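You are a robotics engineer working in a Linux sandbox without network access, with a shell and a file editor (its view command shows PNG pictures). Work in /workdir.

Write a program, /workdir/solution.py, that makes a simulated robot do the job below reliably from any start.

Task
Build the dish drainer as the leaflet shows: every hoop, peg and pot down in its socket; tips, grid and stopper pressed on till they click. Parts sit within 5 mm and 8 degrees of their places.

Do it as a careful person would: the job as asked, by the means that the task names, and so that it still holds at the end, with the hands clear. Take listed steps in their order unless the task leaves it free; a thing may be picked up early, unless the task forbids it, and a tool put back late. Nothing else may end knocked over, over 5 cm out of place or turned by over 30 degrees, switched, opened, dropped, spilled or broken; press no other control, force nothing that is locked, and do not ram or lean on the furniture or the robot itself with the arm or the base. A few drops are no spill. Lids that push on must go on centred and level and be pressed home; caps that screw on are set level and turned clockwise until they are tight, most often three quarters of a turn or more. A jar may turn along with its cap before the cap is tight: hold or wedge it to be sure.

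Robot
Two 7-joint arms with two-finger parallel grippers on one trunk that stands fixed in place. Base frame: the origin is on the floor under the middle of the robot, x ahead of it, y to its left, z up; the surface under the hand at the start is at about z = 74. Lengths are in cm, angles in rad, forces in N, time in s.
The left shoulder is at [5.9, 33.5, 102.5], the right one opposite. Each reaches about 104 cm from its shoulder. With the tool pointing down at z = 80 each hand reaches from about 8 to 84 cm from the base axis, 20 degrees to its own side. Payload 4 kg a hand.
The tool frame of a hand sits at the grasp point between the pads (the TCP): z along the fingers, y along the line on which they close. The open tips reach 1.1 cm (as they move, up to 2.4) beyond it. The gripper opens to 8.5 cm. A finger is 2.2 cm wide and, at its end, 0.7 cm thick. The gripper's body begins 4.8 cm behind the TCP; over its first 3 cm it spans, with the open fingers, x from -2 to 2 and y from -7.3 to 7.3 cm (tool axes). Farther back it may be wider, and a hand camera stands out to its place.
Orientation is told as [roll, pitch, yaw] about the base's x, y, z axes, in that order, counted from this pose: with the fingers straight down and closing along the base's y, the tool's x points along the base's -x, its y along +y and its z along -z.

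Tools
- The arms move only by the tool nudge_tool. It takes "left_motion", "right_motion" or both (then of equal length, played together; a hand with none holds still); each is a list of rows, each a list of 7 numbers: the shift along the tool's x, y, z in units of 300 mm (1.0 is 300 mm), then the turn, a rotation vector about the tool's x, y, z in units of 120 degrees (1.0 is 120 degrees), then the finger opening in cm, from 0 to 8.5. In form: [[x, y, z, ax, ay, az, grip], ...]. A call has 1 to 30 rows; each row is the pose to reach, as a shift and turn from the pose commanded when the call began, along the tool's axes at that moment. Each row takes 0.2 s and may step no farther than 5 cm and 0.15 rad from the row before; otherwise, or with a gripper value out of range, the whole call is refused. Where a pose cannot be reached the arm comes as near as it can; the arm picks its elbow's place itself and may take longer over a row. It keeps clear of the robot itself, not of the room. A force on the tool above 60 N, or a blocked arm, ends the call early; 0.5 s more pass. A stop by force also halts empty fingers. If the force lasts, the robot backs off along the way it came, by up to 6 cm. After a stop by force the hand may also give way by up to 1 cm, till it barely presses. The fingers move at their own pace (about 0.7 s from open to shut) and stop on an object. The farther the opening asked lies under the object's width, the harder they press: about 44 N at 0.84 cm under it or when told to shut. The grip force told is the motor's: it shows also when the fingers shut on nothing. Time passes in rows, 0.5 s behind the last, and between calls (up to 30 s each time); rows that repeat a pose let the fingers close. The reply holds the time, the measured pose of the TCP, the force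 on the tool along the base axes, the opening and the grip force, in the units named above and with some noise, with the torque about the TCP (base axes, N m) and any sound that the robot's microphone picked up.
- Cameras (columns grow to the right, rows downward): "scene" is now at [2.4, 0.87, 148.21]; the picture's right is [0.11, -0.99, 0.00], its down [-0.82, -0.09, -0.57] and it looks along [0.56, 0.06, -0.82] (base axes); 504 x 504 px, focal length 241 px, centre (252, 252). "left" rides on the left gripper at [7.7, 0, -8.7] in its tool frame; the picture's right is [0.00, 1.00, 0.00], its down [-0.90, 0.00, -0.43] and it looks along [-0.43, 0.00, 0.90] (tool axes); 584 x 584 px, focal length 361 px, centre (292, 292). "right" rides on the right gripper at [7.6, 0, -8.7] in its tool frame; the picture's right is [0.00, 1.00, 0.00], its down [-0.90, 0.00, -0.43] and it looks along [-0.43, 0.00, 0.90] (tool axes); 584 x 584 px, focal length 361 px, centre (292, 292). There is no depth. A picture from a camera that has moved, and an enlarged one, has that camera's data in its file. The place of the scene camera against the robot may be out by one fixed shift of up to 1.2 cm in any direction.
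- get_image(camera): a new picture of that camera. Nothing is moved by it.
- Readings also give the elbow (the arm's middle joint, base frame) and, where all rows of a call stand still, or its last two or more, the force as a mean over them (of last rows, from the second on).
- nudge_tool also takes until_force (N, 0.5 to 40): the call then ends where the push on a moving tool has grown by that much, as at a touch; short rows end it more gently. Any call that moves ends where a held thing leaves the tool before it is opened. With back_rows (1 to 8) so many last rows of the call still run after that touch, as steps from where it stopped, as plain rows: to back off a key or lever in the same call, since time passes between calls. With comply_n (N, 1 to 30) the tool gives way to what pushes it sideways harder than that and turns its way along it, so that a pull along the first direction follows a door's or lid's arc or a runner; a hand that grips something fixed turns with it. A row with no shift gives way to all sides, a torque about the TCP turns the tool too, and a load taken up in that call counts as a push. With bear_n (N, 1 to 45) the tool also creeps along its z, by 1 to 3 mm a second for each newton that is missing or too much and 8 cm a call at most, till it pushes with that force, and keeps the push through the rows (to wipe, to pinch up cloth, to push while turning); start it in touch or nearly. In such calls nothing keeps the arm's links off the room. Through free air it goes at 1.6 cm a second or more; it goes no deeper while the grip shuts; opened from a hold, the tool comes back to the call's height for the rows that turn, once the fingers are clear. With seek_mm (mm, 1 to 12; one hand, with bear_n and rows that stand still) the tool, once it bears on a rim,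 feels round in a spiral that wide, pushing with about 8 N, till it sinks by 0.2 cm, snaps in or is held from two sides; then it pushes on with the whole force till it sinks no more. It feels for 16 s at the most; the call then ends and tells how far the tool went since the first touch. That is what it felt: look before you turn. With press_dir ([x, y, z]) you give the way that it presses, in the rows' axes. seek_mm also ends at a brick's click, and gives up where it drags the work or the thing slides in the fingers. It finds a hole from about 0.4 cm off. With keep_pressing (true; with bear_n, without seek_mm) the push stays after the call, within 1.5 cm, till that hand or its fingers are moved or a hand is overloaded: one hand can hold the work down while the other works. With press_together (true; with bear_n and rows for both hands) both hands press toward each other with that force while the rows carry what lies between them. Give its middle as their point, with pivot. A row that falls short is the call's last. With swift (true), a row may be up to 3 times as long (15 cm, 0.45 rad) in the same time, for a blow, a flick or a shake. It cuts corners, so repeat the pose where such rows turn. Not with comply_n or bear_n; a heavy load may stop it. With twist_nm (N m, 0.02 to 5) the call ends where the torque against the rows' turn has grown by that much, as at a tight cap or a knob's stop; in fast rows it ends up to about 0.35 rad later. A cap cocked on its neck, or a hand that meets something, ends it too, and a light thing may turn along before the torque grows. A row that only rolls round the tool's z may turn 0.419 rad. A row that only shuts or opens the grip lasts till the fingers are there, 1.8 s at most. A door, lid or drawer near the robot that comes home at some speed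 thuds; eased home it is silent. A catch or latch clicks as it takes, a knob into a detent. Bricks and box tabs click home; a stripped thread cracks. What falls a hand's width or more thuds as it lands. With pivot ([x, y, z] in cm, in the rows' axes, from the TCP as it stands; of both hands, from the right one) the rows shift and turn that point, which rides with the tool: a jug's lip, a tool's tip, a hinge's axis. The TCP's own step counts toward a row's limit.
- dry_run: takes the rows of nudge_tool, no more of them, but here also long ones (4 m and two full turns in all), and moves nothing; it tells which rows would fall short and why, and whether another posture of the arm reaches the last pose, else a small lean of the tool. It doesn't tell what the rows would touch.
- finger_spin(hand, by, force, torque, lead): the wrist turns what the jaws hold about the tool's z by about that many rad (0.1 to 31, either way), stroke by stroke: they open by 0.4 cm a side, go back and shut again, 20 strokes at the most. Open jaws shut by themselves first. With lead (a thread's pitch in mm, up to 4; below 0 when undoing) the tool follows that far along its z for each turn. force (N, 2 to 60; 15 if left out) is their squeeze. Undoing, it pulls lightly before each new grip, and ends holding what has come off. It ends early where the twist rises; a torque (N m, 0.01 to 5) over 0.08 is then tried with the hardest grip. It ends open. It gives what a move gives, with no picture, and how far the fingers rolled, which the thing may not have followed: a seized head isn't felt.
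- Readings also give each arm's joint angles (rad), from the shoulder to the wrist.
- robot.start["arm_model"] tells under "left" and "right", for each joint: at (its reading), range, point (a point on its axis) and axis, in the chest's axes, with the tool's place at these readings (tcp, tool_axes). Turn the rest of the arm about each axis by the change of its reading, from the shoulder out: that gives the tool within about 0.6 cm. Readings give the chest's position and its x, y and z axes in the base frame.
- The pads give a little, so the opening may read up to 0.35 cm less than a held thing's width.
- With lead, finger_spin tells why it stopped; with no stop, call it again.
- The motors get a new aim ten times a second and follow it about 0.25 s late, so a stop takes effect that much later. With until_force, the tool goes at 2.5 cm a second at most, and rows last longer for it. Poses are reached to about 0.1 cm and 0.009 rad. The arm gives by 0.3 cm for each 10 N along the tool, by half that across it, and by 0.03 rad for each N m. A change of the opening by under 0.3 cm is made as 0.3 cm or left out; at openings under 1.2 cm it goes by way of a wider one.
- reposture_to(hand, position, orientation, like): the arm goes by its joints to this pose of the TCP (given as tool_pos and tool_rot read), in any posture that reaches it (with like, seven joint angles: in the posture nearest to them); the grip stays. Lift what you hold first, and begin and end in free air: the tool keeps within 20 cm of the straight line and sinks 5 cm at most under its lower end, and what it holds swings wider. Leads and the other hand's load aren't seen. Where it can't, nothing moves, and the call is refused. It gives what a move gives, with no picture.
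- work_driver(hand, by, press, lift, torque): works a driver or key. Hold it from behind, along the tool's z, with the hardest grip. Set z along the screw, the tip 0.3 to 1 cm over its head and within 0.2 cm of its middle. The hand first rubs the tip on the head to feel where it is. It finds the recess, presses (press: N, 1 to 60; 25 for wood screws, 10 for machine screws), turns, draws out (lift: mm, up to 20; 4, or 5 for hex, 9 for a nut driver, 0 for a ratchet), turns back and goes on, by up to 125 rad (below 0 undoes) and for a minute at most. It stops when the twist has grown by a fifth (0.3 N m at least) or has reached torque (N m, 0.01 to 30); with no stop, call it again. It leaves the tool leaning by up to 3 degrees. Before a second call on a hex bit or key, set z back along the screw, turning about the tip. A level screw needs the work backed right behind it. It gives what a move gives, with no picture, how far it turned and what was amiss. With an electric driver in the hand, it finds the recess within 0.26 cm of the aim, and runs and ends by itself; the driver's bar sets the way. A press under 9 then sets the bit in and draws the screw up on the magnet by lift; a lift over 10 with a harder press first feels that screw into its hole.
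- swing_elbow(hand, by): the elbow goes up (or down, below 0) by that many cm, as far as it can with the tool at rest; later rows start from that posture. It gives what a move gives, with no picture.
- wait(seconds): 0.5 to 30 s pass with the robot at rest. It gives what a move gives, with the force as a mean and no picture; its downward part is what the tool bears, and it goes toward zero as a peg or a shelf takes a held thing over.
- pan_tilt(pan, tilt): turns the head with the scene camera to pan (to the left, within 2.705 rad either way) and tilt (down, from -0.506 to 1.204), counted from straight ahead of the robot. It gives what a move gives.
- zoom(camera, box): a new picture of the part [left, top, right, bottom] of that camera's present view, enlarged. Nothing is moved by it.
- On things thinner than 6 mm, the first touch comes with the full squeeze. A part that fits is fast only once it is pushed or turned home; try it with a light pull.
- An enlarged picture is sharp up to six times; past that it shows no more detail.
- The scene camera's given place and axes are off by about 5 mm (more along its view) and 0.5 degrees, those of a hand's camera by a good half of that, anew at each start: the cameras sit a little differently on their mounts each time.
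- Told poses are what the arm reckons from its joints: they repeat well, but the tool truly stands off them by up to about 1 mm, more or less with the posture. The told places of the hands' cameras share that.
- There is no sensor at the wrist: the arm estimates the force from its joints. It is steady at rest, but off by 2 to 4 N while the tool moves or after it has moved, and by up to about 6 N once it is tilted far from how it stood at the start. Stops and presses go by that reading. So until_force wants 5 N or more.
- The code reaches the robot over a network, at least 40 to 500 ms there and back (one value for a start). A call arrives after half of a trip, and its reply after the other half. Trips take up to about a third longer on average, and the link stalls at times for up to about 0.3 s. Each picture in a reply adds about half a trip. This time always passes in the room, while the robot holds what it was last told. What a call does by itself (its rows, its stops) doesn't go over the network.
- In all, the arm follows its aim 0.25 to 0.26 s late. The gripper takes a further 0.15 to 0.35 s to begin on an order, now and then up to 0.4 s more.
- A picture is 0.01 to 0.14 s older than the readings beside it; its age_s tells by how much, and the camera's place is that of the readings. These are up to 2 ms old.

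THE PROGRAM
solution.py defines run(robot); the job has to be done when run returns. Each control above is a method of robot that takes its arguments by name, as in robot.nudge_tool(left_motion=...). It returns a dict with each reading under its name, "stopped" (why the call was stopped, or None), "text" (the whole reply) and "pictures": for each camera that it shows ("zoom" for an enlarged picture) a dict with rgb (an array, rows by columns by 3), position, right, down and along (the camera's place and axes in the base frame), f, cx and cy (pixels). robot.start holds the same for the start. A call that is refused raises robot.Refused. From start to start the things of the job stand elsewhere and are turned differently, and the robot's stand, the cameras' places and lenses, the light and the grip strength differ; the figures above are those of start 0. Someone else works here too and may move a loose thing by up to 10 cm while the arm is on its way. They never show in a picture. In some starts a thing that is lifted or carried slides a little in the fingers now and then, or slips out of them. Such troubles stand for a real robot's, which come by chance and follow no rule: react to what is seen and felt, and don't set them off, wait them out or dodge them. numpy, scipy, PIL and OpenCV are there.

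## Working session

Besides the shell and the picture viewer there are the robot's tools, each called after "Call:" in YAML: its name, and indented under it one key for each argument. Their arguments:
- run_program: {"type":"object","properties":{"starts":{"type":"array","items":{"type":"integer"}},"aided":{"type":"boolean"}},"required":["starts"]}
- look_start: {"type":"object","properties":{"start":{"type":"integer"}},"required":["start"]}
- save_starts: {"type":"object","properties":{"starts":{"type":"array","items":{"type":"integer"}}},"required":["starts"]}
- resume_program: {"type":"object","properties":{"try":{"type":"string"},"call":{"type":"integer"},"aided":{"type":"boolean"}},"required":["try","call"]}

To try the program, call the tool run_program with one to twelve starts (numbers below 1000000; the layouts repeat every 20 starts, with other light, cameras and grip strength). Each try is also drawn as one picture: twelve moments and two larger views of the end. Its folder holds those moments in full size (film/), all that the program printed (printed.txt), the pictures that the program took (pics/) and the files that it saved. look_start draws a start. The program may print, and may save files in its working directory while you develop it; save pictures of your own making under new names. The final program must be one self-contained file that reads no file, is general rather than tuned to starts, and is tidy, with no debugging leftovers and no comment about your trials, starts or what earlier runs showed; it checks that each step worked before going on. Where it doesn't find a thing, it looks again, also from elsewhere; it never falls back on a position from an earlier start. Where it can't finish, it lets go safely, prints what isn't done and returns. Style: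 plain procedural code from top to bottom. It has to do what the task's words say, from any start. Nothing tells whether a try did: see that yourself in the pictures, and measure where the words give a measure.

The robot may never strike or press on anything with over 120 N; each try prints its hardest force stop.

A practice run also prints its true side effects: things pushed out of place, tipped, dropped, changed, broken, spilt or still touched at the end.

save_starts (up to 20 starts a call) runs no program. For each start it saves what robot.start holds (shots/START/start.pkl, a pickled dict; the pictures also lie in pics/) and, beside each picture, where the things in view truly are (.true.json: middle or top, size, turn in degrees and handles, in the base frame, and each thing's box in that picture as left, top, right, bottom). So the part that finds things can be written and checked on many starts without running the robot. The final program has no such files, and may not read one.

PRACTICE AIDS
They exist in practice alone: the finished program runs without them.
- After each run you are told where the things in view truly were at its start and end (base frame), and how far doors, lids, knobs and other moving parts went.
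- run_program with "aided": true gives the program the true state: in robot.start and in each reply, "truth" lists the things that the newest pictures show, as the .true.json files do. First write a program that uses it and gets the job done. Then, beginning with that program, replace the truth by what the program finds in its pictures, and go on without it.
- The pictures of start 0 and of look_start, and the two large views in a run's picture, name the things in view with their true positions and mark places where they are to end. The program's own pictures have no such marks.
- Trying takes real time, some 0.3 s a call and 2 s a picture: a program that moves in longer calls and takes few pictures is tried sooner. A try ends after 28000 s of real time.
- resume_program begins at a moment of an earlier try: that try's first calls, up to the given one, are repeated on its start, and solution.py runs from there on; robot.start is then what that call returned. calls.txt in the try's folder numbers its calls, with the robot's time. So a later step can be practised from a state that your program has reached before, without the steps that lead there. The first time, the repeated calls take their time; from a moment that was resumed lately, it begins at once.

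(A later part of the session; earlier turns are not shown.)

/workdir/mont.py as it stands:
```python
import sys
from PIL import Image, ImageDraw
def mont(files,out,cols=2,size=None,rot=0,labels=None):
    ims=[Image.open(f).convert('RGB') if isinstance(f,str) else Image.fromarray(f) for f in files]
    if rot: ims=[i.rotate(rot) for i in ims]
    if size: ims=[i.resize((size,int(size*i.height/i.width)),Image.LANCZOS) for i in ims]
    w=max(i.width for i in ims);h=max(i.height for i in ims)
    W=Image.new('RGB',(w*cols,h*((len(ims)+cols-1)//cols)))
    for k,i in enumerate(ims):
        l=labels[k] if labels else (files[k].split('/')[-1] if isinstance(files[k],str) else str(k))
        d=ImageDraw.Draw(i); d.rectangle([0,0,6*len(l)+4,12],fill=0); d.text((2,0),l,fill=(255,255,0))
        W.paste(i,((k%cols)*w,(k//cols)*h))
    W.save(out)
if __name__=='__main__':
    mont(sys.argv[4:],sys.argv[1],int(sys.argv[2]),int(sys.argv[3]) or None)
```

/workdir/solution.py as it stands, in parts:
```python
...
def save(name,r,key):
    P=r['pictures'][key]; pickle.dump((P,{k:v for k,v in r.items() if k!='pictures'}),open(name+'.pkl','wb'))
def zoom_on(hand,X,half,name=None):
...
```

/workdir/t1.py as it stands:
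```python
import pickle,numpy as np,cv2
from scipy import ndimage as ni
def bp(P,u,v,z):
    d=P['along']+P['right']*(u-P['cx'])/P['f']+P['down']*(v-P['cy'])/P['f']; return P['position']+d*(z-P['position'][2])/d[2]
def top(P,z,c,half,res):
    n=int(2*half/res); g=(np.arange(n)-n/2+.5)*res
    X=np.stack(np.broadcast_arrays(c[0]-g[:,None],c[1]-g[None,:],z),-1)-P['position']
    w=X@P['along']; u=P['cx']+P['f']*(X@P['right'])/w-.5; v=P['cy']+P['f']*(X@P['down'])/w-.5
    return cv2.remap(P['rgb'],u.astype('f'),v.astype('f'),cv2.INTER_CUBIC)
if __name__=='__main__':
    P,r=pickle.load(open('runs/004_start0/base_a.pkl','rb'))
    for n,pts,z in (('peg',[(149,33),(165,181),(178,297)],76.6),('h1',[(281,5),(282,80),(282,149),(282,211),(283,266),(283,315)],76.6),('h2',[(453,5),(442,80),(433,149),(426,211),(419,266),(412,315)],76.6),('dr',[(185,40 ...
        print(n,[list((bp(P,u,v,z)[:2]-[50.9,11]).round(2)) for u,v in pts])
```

View /workdir/v/a.png

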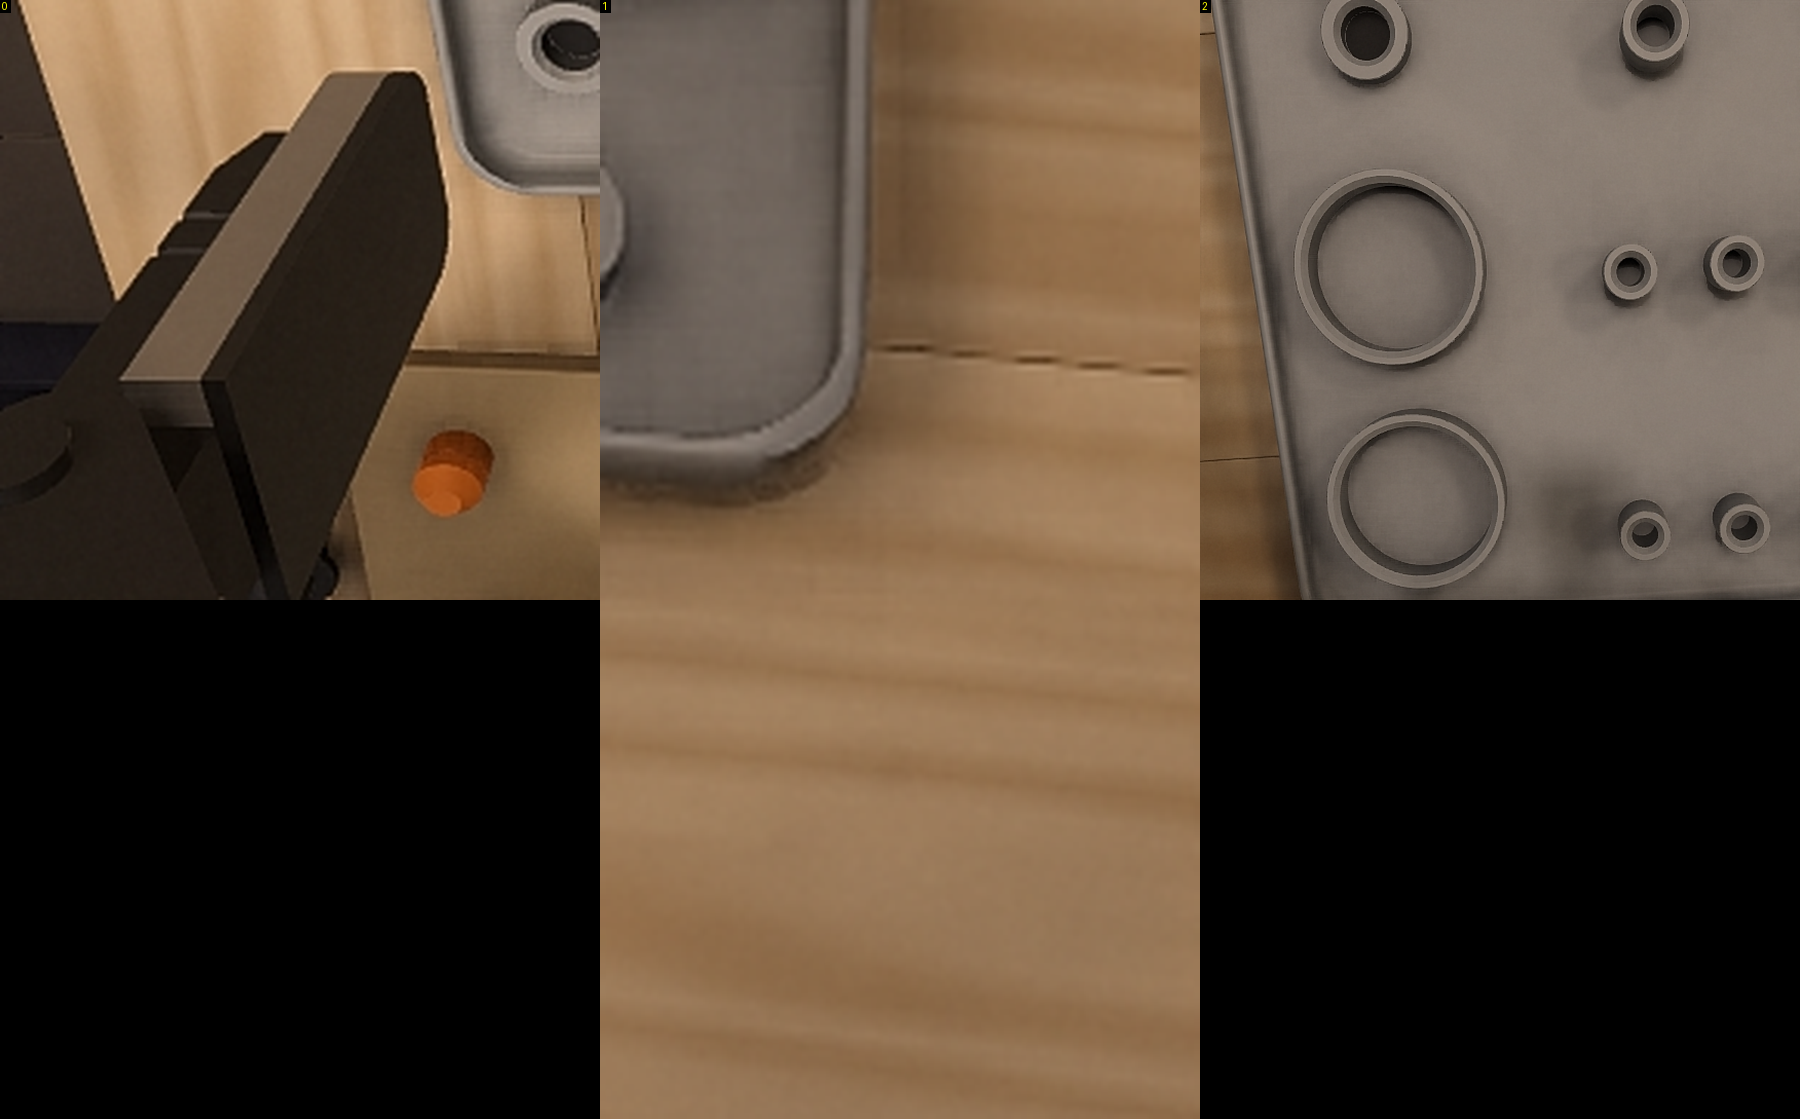

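```bash
cd /workdir
mkdir -p src; cat > src/motion.py <<'E'


# ---------------------------------------------------------------- geometry

def unit(v):
    v = np.asarray(v, float)
    return v / (np.linalg.norm(v, axis=-1, keepdims=True) + 1e-12)


def turn(vector):
    """Rotation matrix of a rotation vector."""
    return cv2.Rodrigues(np.asarray(vector, float).reshape(3, 1))[0]


def turn_vector(matrix):
    return Rotation.from_matrix(matrix).as_rotvec()


def pose(position=(0, 0, 0), rotation=None):
    result = np.eye(4)
    result[:3, 3] = position
    if rotation is not None:
        result[:3, :3] = rotation
    return result


def inverse(frame):
    return pose(-frame[:3, :3].T @ frame[:3, 3], frame[:3, :3].T)


def apply(frame, points):
    return np.asarray(points, float) @ frame[:3, :3].T + frame[:3, 3]


def shifted(frame, shift):
    return pose(frame[:3, 3] + shift, frame[:3, :3])


def yawed(angle):
    return turn([0, 0, angle])


def pointing_down(yaw, pitch=0.0, roll=0.0):
    return Rotation.from_euler("xyz", [roll, pitch, yaw]).as_matrix() @ FINGERS_DOWN


def gap_between(a, b):
    """Distance and angle between two poses."""
    cosine = (np.trace(a[:3, :3].T @ b[:3, :3]) - 1) / 2
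    return np.linalg.norm(a[:3, 3] - b[:3, 3]), np.arccos(np.clip(cosine, -1, 1))


def blend(a, b, share):
    spin = turn_vector(a[:3, :3].T @ b[:3, :3])
    return pose(a[:3, 3] + share * (b[:3, 3] - a[:3, 3]), a[:3, :3] @ turn(share * spin))


def subdivide(start, waypoints, step, angle):
    poses = []
    for goal in waypoints:
        distance, swing = gap_between(start, goal)
        count = max(1, int(np.ceil(max(distance / step, swing / angle))))
        poses += [blend(start, goal, k / count) for k in range(1, count + 1)]
        start = goal
    return poses


# ---------------------------------------------------------------- arms

def order(control, **arguments):
    """Calls a control of the robot and keeps its readings and sounds."""
    reply = getattr(WORLD["robot"], control)(**arguments)
    if "left_tool_pos" in reply:
        WORLD["reading"] = reply
    return reply


def reading(hand, name):
    return np.array(WORLD["reading"][hand + "_" + name], float)


def tool_pose(hand):
    roll, pitch, yaw = reading(hand, "tool_rot")
    return pose(reading(hand, "tool_pos"), pointing_down(yaw, pitch, roll))


def arm_pose(hand, joints):
    """The tool's pose, and each joint's point and axis, at these joint angles."""
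    model = WORLD["arms"][hand]
    rotation, shift = np.eye(3), WORLD["chest"].copy()
    points, axes = np.empty((7, 3)), np.empty((7, 3))
    for k in range(7):
        point, axis = model["point"][k], model["axis"][k]
        points[k], axes[k] = rotation @ point + shift, rotation @ axis
        rotation = rotation @ turn(axis * (joints[k] - model["at"][k]))
        shift = points[k] - rotation @ point
    return pose(rotation @ model["tcp"] + shift, rotation @ model["tool_axes"].T), points, axes


def solve_arm(hand, goal, joints, rounds=12):
    """Joint angles near the given ones that reach the goal with a high elbow, or None."""
    low, high = WORLD["arms"][hand]["range"].T
    joints = np.array(joints, float)
    for count in range(rounds):
        tool, points, axes = arm_pose(hand, joints)
        miss = np.r_[(goal[:3, 3] - tool[:3, 3]) / 40,
                     cv2.Rodrigues(goal[:3, :3] @ tool[:3, :3].T)[0].ravel()]
        if count and np.linalg.norm(miss) < 0.003:
            return joints
        jacobian = np.vstack([np.cross(axes, tool[:3, 3] - points).T / 40, axes.T])
        solver = jacobian.T @ np.linalg.inv(jacobian @ jacobian.T + 0.002 * np.eye(6))
        step = solver @ miss
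        if count == 0:
            lift = np.r_[np.cross(axes[:3], points[3] - points[:3])[:, 2] / 40, np.zeros(4)]
            step += lift - solver @ (jacobian @ lift)
        step *= min(1, 0.4 / (np.abs(step).max() + 1e-9))
        joints = np.clip(joints + step, low + JOINT_MARGIN, high - JOINT_MARGIN)
    return None


def move(hand, waypoints, opening=None, step=4.0, rest=0, **options):
    """Takes the tool through the waypoints. Returns the last reply."""
    if opening is not None:
        WORLD["opening"][hand] = float(np.clip(opening, 0, 8.5))
    poses = subdivide(WORLD["aim"][hand], waypoints, step, 0.14)
    poses += poses[-1:] * rest
    while poses:
        batch, poses = poses[:30], poses[30:]
        origin = inverse(WORLD["aim"][hand])
        rows = [[*(local[:3, 3] / 30), *(turn_vector(local[:3, :3]) / np.radians(120)),
                 WORLD["opening"][hand]] for local in (origin @ goal for goal in batch)]
        reply = order("nudge_tool", **{hand + "_motion": np.array(rows).tolist()}, **options)
        distance, swing = gap_between(batch[-1], tool_pose(hand))
        trace(hand, batch[-1], reply, options)
        if reply["stopped"] or distance > 0.4 or swing > 0.03 or "bear_n" in options:
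            WORLD["aim"][hand] = tool_pose(hand)
            break
        WORLD["aim"][hand] = blend(batch[-1], tool_pose(hand), 0.25)
    return reply


def set_fingers(hand, opening):
    move(hand, [WORLD["aim"][hand]], opening, rest=1)
    return float(reading(hand, "opening"))


def take_over(robot):
    start = robot.start
    WORLD.clear()
    WORLD.update(robot=robot, reading=start, chest=np.array(start["chest position"], float))
    WORLD["arms"] = {hand: {key: np.array(value, float) for key, value in start["arm_model"][hand].items()}
                     for hand in SIDE}
    WORLD["aim"] = {hand: tool_pose(hand) for hand in SIDE}
    WORLD["opening"] = {hand: 8.5 for hand in SIDE}
E
cat > xhead.py <<'E'
import numpy as np, cv2, pickle
from scipy.spatial.transform import Rotation
WORLD={}; SIDE={'left':1,'right':-1}; FINGERS_DOWN=np.diag([-1.,1,-1]); JOINT_MARGIN=0.05
np.set_printoptions(suppress=True,linewidth=200,precision=2)
def trace(hand,goal,r,options):
    t=tool_pose(hand)
    extra=[l for l in r['text'].split('\n') if not l.startswith(('left_','right_','chest','head','time','left joints','right joints'))]
    print(' ',r['time_s'],hand[0],t[:3,3],'err',t[:3,3]-goal[:3,3],(turn_vector(t[:3,:3]@goal[:3,:3].T)*1000).round(),'F',r[hand+'_ft_force'],'op',r[hand+'_opening'],options or '',r['stopped'] or '',extra or '',file=LOG)
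    print('     q',r[hand+'_joint angles'],r[hand+'_elbow'],file=LOG); LOG.flush()
LOG=open('log.txt','w')
def say(*a): print(*a,file=LOG); LOG.flush()
CAM=pose([7.65,0,-8.7],np.array([[0,1,0],[-0.9028,0,-0.4302],[-0.4302,0,0.9028]]).T)
def save(name,r,key):
    pickle.dump((r['pictures'][key],WORLD['reading']['text'],{h:tool_pose(h) for h in SIDE},r.get('truth')),open(name+'.pkl','wb'))
def zoom_on(hand,X,half,name):
    q=apply(inverse(tool_pose(hand)@CAM),X); f=WORLD['robot'].start['pictures'][hand]['f']
    u=292+f*q[0]/q[2]; v=292+f*q[1]/q[2]; h=max(49,min(292,f*half/q[2]))
    u=np.clip(u,h,584-h); v=np.clip(v,h,584-h)
    r=order('zoom',camera=hand,box=[float(u-h),float(v-h),float(u+h),float(v+h)]); save(name,r,'zoom'); return r['pictures']['zoom']
def view_pose(X,dist,R,v=-0.3):
    ray=unit(R@CAM[:3,:3]@np.array([0,v,1.]))
    return pose(np.array(X)-dist*ray-R@CAM[:3,3],R)
E
cat > exp.py <<'E'
def tipz(op): return 1.1+np.sqrt(5.75**2-(op/2-.57)**2)-4.4
def run(robot):
    take_over(robot)
    T=robot.start['truth']
    g=lambda n:[t for t in T if t['name']==n]
    bt=g('drainer base')[0]; B=pose([*bt['centre'][:2],74],yawed(np.radians(bt['yaw'])))
    def near(name,X):
        ts=[t for t in WORLD['reading']['truth'] if t['name']==name]
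        return min(ts,key=lambda t:np.linalg.norm(np.array(t['centre'])[:2]-X[:2])) if ts else None
    SHOW=np.array([42,-12,112.])
    def park(h): move(h,[shifted(WORLD['aim'][h],[0,0,max(0,104-WORLD['aim'][h][2,3])]),pose([35,SIDE[h]*45,106],pointing_down(SIDE[h]*0.7))])
    def helper():
        move('left',[view_pose(SHOW+[0,0,-3],26,pointing_down(-0.6,0)@np.eye(3))])
    def do(hand,name,foot,width,hold,target,yaw0,yaw1,entry,click,show=None,roll=0):
        say('==',name,foot,target)
        R0=pointing_down(yaw0,0,roll); R1=pointing_down(yaw1,0,roll)
        off=lambda R:np.array([0,0,hold])-R[:,2]*tipz(width)
        G=pose(foot+off(R0),R0); up=104
        move(hand,[pose([*G[:2,3],up],R0)],min(8.5,width+1.4)); move(hand,[shifted(G,[0,0,3])],rest=1); move(hand,[G],step=1,until_force=10)
        set_fingers(hand,0)
        move(hand,[shifted(G,[0,0,3])],step=1); move(hand,[pose([*G[:2,3],up],R0)])
        if show:
            move(hand,[pose(SHOW,pointing_down(0))],rest=1)
            zoom_on(hand,apply(tool_pose(hand),[0,0,2.4+hold/2]),max(3,hold*.7),show+'_own')
            zoom_on('left',apply(tool_pose(hand),[0,0,2.4+hold/2-.5]),max(2.2,hold*.6+1.5),show+'_side')
            move(hand,[pose(SHOW,pointing_down(0,0,0.7))],rest=1)
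            zoom_on('left',apply(tool_pose(hand),[0,0,2.4+hold]),max(2.2,width*.7),show+'_under')
        P=pose(target+off(R1),R1)
        move(hand,[pose([*P[:2,3],up],R1)]); move(hand,[shifted(P,[0,0,entry+.7])],rest=1)
        t=near(name,target); say('  truth above',t and (t['centre'],t['yaw'],t['tilt'],t['foot_top_z']))
        if t:
            c=np.array(t['centre']); P=shifted(P,[target[0]-c[0],target[1]-c[1],0]); move(hand,[shifted(P,[0,0,entry+.6])])
        move(hand,[shifted(P,[0,0,-.6])],step=0.3,until_force=10)
        t=near(name,target); say('  truth in',t and (t['centre'],t['yaw'],t['tilt'],t['foot_top_z']))
        for n in ((15,25,35,45) if click else (15,)):
            r=move(hand,[WORLD['aim'][hand]],rest=4,bear_n=n)
            t=near(name,target); say('  truth pressed',t and (t['centre'],t['yaw'],t['tilt'],t['foot_top_z']))
            if 'click' in r['text']: break
        set_fingers(hand,width+1.0)
        move(hand,[shifted(WORLD['aim'][hand],[0,0,3])],step=1); move(hand,[pose([*P[:2,3],up],R1)])
        t=near(name,target); say('  truth end',t and (t['centre'],t['yaw'],t['tilt'],t['foot_top_z'],apply(inverse(B),t['centre'])))
        return t
    ft=lambda t:np.array([*t['centre'][:2],t['foot_top_z'][0]])
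    by=np.radians(bt['yaw'])+np.pi/2
    park('left'); park('right')
    order('get_image',camera='scene')
    X=np.array([51.5,-15.,76]); move('right',[view_pose(X,24,pointing_down(0,0.3),-.2)],rest=2)
    P=zoom_on('right',X,6,'st'); m=(P['rgb'].max(2)<75).astype('u1'); n,lab,st,ce=cv2.connectedComponentsWithStats(m); k=1+st[1:,4].argmax()
    d=P['along']+P['right']*(ce[k,0]-P['cx'])/P['f']+P['down']*(ce[k,1]-P['cy'])/P['f']; X=P['position']+d*(76-P['position'][2])/d[2]; X[2]=74.8
    hp=view_pose(SHOW+[0,0,-3],27,pointing_down(np.pi/2,1.9),-.2); say(hp)
    move('left',[pose([40,30,112],pointing_down(np.pi/2,0.5)),hp])
    do('right','drain stopper',X,1.5,1.45,apply(B,[11.7,-8.5,.6]),0,0,1.2,True,'stopper')
    move('left',[pose([40,30,112],pointing_down(np.pi/2,0.5))])
    park('right')
    hs=sorted(g('tall hoop'),key=lambda t:-t['centre'][1])+g('low hoop')
    for k,t in enumerate(hs):
        do('left',t['name'],ft(t),1.2,t['size'][2]-1.6,apply(B,[-13.8+3.5*k,4,1.0]),np.radians(t['yaw']+90),by,1.6,False,None,-0.35 if k==3 else 0)
    park('left'); move('left',[pose([40,30,112],pointing_down(np.pi/2,0.5)),hp]); order('get_image',camera='scene')
    pegs=[]
    for k,t in enumerate(g('glass peg')):
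        pegs.append(do('right','glass peg',ft(t),1.5,7.8,apply(B,[-12.5+7.5*k,-7.8,1.0]),-.3,by,1.6,False,'peg' if k==0 else None))
    for k,t in enumerate(g('peg tip')):
        do('right','peg tip',ft(t),2.1,.3,np.array([*pegs[k]['centre'][:2],pegs[k]['foot_top_z'][1]-.9]),-.3,by,1.0,True,'tip' if k==0 else None)
    pot=do('right','cutlery pot',ft(g('cutlery pot')[0]),5.3,7.5,apply(B,[11.7,6.8,1.0]),-1.5,by-np.pi/2,1.5,False,'cut')
    do('right','cutlery grid',ft(g('cutlery grid')[0]),6.0,.2,np.array([*pot['centre'][:2],pot['foot_top_z'][1]-.8]),-1.5,by,1.0,True,'grid')
    do('right','brush pot',ft(g('brush pot')[0]),5.3,4.5,apply(B,[11.7,-1.2,1.0]),0,by,1.5,False,'brush')
    park('right'); move('left',[pose([40,30,112],pointing_down(np.pi/2,0.5))]); park('left')
E
cat xhead.py src/motion.py exp.py > solution.py; python3 - <<'E'
import pickle,numpy as np
from t1 import bp
P=pickle.load(open('shots/4/start.pkl','rb'))['pictures']['scene']
print(bp(P,32+(1082-660)/1.5,110+(562-360)/1.5,76))
exec(open('solution.py').read().split('def tipz')[0])
class R: start=pickle.load(open('shots/4/start.pkl','rb'))
take_over(R)
SHOW=np.array([42,-12,112.])
for yaw,pitch in ((np.pi/2,1.9),(np.pi/2,1.5),(np.pi/2,1.2)):
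    hp=view_pose(SHOW+[0,0,-3],27,pointing_down(yaw,pitch),-.2); q=reading('left','joint angles')
    for T in subdivide(tool_pose('left'),[pose([40,30,112],pointing_down(np.pi/2,0.5)),hp],4,.14):
        q=solve_arm('left',T,q)
        if q is None: break
    print(hp[:3,3],hp[:3,2],(hp@CAM)[:3,3],q)
E
```

```text
[ 51.59648284 -14.96220654  76.        ]Traceback (most recent call last):
  File "<stdin>", line 5, in <module>
  File "<string>", line 12, in <module>
NameError: name 'pose' is not defined
```

```bash
cd /workdir; sed -i 's/^CAM=.*/CAM=np.array([[0,-0.9028,-0.4302,7.65],[1,0,0,0],[0,-0.4302,0.9028,-8.7],[0,0,0,1]])/' xhead.py; cat xhead.py src/motion.py exp.py > solution.py; python3 - <<'E'
import pickle,numpy as np
exec(open('solution.py').read().split('def tipz')[0])
class R: start=pickle.load(open('shots/4/start.pkl','rb'))
take_over(R)
SHOW=np.array([42,-12,112.])
for yaw,pitch in ((np.pi/2,1.9),(np.pi/2,1.5),(np.pi/2,1.2)):
    hp=view_pose(SHOW+[0,0,-3],27,pointing_down(yaw,pitch),-.2); q=reading('left','joint angles')
    for T in subdivide(tool_pose('left'),[pose([40,30,112],pointing_down(np.pi/2,0.5)),hp],4,.14):
        q=solve_arm('left',T,q)
        if q is None: break
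    print(hp[:3,3],hp[:3,2],(hp@CAM)[:3,3],q)
E
```

```text
[ 42.     4.2  102.36] [-0.   -0.95  0.32] [ 42.    14.91 106.79] None
[ 42.     5.51 109.2 ] [-0.   -1.   -0.07] [ 42.    13.65 117.44] [-0.42  0.57 -0.44  2.11 -1.38  1.33  2.61]
[ 42.     4.67 114.36] [-0.   -0.93 -0.36] [ 42.    10.   124.65] [-0.41  0.28 -0.49  1.92 -1.18  1.25  2.09]
```

```bash
cd /workdir; sed -i 's/pointing_down(np.pi\/2,1.9),-.2)/pointing_down(np.pi\/2,1.55),-.45)/' exp.py; cat xhead.py src/motion.py exp.py > solution.py
```

```text
(no output)
```

Call:
run_program:
  starts: [4]
  aided: true

```text
start 4: the program ran to its end; ended at 604 s after 282 calls; force stops 0; side effects: none; picture: runs/006_start4/film.png
truly, at the start (base frame, cm): drainer base middle [40.1, 7.9, 75.3], turned -82.0 degrees; tall hoop middle [31.3, 48.4, 80.6], turned -92.0 degrees; tall hoop middle [46.3, 47.8, 80.6], turned -92.0 degrees; tall hoop middle [31.0, 40.9, 80.6], turned -92.0 degrees; low hoop middle [46.0, 40.3, 78.9], turned -92.0 degrees; low hoop middle [30.7, 33.4, 78.9], turned -92.0 degrees; low hoop middle [45.7, 32.8, 78.9], turned -92.0 degrees; glass peg middle [27.8, -27.2, 80.2], turned -85.0 degrees; glass peg middle [34.0, -26.7, 80.2], turned -85.0 degrees; glass peg middle [40.1, -26.2, 80.2], turned -85.0 degrees; cutlery pot middle [52.3, -36.9, 79.7], turned 50.0 degrees; brush pot middle [53.8, -21.2, 78.1], turned 83.0 degrees; peg tip middle [42.3, -21.8, 75.7], turned -34.0 degrees; peg tip middle [37.3, -22.1, 75.7], turned 158.0 degrees; peg tip middle [31.9, -15.0, 75.7], turned -60.0 degrees; cutlery grid middle [41.4, -34.1, 75.4], turned -85.0 degrees
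truly, at the end (base frame, cm): drainer base middle [40.1, 8.2, 75.3], turned -81.0 degrees; tall hoop middle [42.0, 22.4, 80.5], turned -81.0 degrees; tall hoop middle [42.5, 18.9, 80.5], turned -82.0 degrees; tall hoop middle [43.0, 15.8, 80.5], turned -81.0 degrees; low hoop middle [45.7, 10.7, 75.3], turned -71.0 degrees; low hoop middle [30.4, 32.6, 78.9], turned -94.0 degrees; low hoop middle [45.4, 31.7, 78.9], turned -94.0 degrees; glass peg middle [30.5, 19.3, 80.1], turned -63.0 degrees; glass peg middle [29.7, 11.6, 80.1], turned -72.0 degrees; glass peg middle [32.7, 4.5, 80.1], turned -52.0 degrees; cutlery pot middle [42.5, -12.9, 76.6], turned -87.0 degrees; brush pot middle [40.0, -3.7, 78.5], turned 93.0 degrees; peg tip middle [30.5, 19.3, 85.6], turned -12.0 degrees; peg tip middle [29.7, 11.6, 85.6], turned 168.0 degrees; peg tip middle [32.7, 4.5, 85.6], turned -24.0 degrees; cutlery grid middle [46.4, -1.7, 76.5], turned 62.0 degrees
```

```bash
cd /workdir; R=$(ls -d runs/* | tail -1); echo $R; grep -v '^     q' $R/log.txt | grep -E '==|truth|bear|until|\[.[A-Za-z]' | cut -c1-330 | head -48
```

```text
runs/006_start4
== drain stopper [ 53.56 -14.99  74.8 ] [33.31 -4.87 74.6 ]
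  22.1 r [ 53.63 -14.95  79.53] err [0.07 0.04 0.83] [-4. -0. -0.] F [-2.0, 1.3, 0.1] op 2.88 {'until_force': 10} stopped in row 4 (right hand): the force on the tool changed by as much as was asked; the commanded pose now lies on the row's line, as far along as the tool got ["stopped in row 4 (right hand): the force on the tool
  25.5 r [ 53.42 -15.01  81.26] err [-0.14 -0.02 -0.44] [-2.  0. -2.] F [-1.7, -0.9, -2.9] op 0.0  stopped in row 2 (right hand): the held thing left the tool; the commanded pose is now the measured one ['stopped in row 2 (right hand): the held thing left the tool; the commanded pose is now the measured one']
  truth above None
  42.5 r [33.35 -4.89 77.99] err [ 0.04 -0.02  0.09] [-2.  0. -1.] F [-0.8, -1.7, 3.6] op 0.0 {'until_force': 10}  
  truth in None
  44.5 r [33.35 -4.89 77.99] err [ 0.03 -0.02  0.07] [-4. -2.  0.] F [-3.3, -4.3, 15.6] op 0.0 {'bear_n': 15}  
  truth pressed None
  46.5 r [33.35 -4.89 77.99] err [0. 0. 0.] [0. 0. 0.] F [-4.6, -6.0, 25.2] op 0.0 {'bear_n': 25}  
  truth pressed None
  48.5 r [33.35 -4.89 77.99] err [0. 0. 0.] [0. 0. 0.] F [-5.7, -7.8, 34.7] op 0.0 {'bear_n': 35}  
  truth pressed None
  50.5 r [33.34 -4.89 77.99] err [-0.01  0.    0.  ] [0. 0. 2.] F [-6.9, -9.5, 44.3] op 0.0 {'bear_n': 45}  
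  truth pressed None
  truth end None
== tall hoop [31.3 48.4 74.8] [42.14 22.12 75.  ]
  72.1 l [31.35 48.4  87.32] err [0.05 0.   0.07] [ 2. -0. -3.] F [0.5, -0.5, 0.3] op 2.59 {'until_force': 10}  
  truth above ([42.2, 22.2, 83.0], -82.0, 0, [77.2, 88.8])
  86.5 l [42.04 22.06 87.21] err [-0.04  0.02  0.36] [3. 0. 5.] F [-1.2, 0.3, 0.7] op 1.22 {'until_force': 10} stopped in row 10 (left hand): the force on the tool changed by as much as was asked; the commanded pose now lies on the row's line, as far along as the tool got ["stopped in row 10 (left hand): the force on the tool ch
  truth in ([42.1, 22.1, 80.5], -82.0, 0, [74.7, 86.3])
  88.5 l [42.04 22.07 87.21] err [0.   0.01 0.  ] [-2. -4. -0.] F [-5.5, 1.7, 14.2] op 1.22 {'bear_n': 15}  
  truth pressed ([42.1, 22.1, 80.5], -82.0, 0, [74.7, 86.3])
  truth end ([42.1, 22.1, 80.5], -82.0, 0, [74.7, 86.3], array([-13.78,   3.96,   6.5 ]))
== tall hoop [46.3 47.8 74.8] [42.63 18.66 75.  ]
  101.0 l [46.4  47.73 87.15] err [ 0.1  -0.07 -0.1 ] [ 0.  5. -3.] F [-0.5, -0.4, 0.4] op 2.56 {'until_force': 10}  
  truth above ([42.7, 18.7, 83.2], -82.0, 0, [77.4, 89.0])
  115.8 l [42.61 18.6  87.05] err [ 0.05 -0.01  0.2 ] [ 2.  2. -2.] F [-0.2, 1.5, 5.3] op 1.22 {'until_force': 10}  
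  truth in ([42.6, 18.6, 80.5], -82.0, 0, [74.7, 86.3])
  117.8 l [42.63 18.57 87.04] err [ 0.06 -0.04  0.14] [ 0. -5.  1.] F [-2.9, 2.2, 18.4] op 1.22 {'bear_n': 15}  
  truth pressed ([42.6, 18.6, 80.5], -82.0, 1, [74.7, 86.3])
  truth end ([42.6, 18.7, 80.5], -82.0, 0, [74.7, 86.3], array([-10.35,   3.98,   6.5 ]))
== tall hoop [31.  40.9 74.8] [43.11 15.19 75.  ]
  131.6 l [30.99 40.92 87.18] err [-0.01  0.02 -0.07] [-4.  0.  2.] F [0.5, 0.5, 0.2] op 2.56 {'until_force': 10}  
  truth above ([43.1, 15.2, 83.1], -82.0, 0, [77.3, 88.9])
  145.8 l [43.06 15.16 87.08] err [-0.07 -0.02  0.23] [ 2.  0. -2.] F [-3.1, 1.2, 6.6] op 1.22 {'until_force': 10}  
  truth in ([43.1, 15.2, 80.5], -82.0, 0, [74.7, 86.3])
  147.8 l [43.06 15.12 87.08] err [-0.05 -0.06  0.17] [ 2. -3. -1.] F [-5.3, 1.4, 16.8] op 1.22 {'bear_n': 15}  
  truth pressed ([43.1, 15.2, 80.5], -82.0, 1, [74.7, 86.3])
  truth end ([43.1, 15.2, 80.5], -82.0, 0, [74.7, 86.3], array([-6.81,  3.99,  6.5 ]))
== low hoop [46.  40.3 74.8] [43.6  11.72 75.  ]
  161.6 l [46.02 41.16 83.83] err [-0.01  0.02  0.03] [-1. -4.  4.] F [-1.2, -0.8, 1.4] op 2.56 {'until_force': 10}  
  truth above ([43.7, 10.9, 81.7], -82.0, 20, [77.6, 85.8])
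  175.9 l [43.42 13.12 85.7 ] err [ 0.03 -0.26  2.3 ] [-1.  2. -4.] F [1.0, -4.3, 0.6] op 1.22 {'until_force': 10} stopped in row 5 (left hand): the force on the tool changed by as much as was asked; the commanded pose now lies on the row's line, as far along as the tool got ["stopped in row 5 (left hand): the force on the tool 
  truth in ([43.7, 11.5, 81.2], -82.0, 20, [77.1, 85.3])
  177.9 l [43.47 13.02 85.47] err [ 0.05 -0.1  -0.23] [ 8. -5.  2.] F [-1.9, -1.9, 16.5] op 1.22 {'bear_n': 15}  
  truth pressed ([43.8, 11.4, 80.9], -82.0, 20, [76.8, 85.1])
  truth end ([45.7, 10.7, 75.3], -67.0, 90, [74.7, 75.9], array([-1.99,  5.94,  1.3 ]))
== low hoop [30.7 33.4 74.8] [44.09  8.26 75.  ]
```

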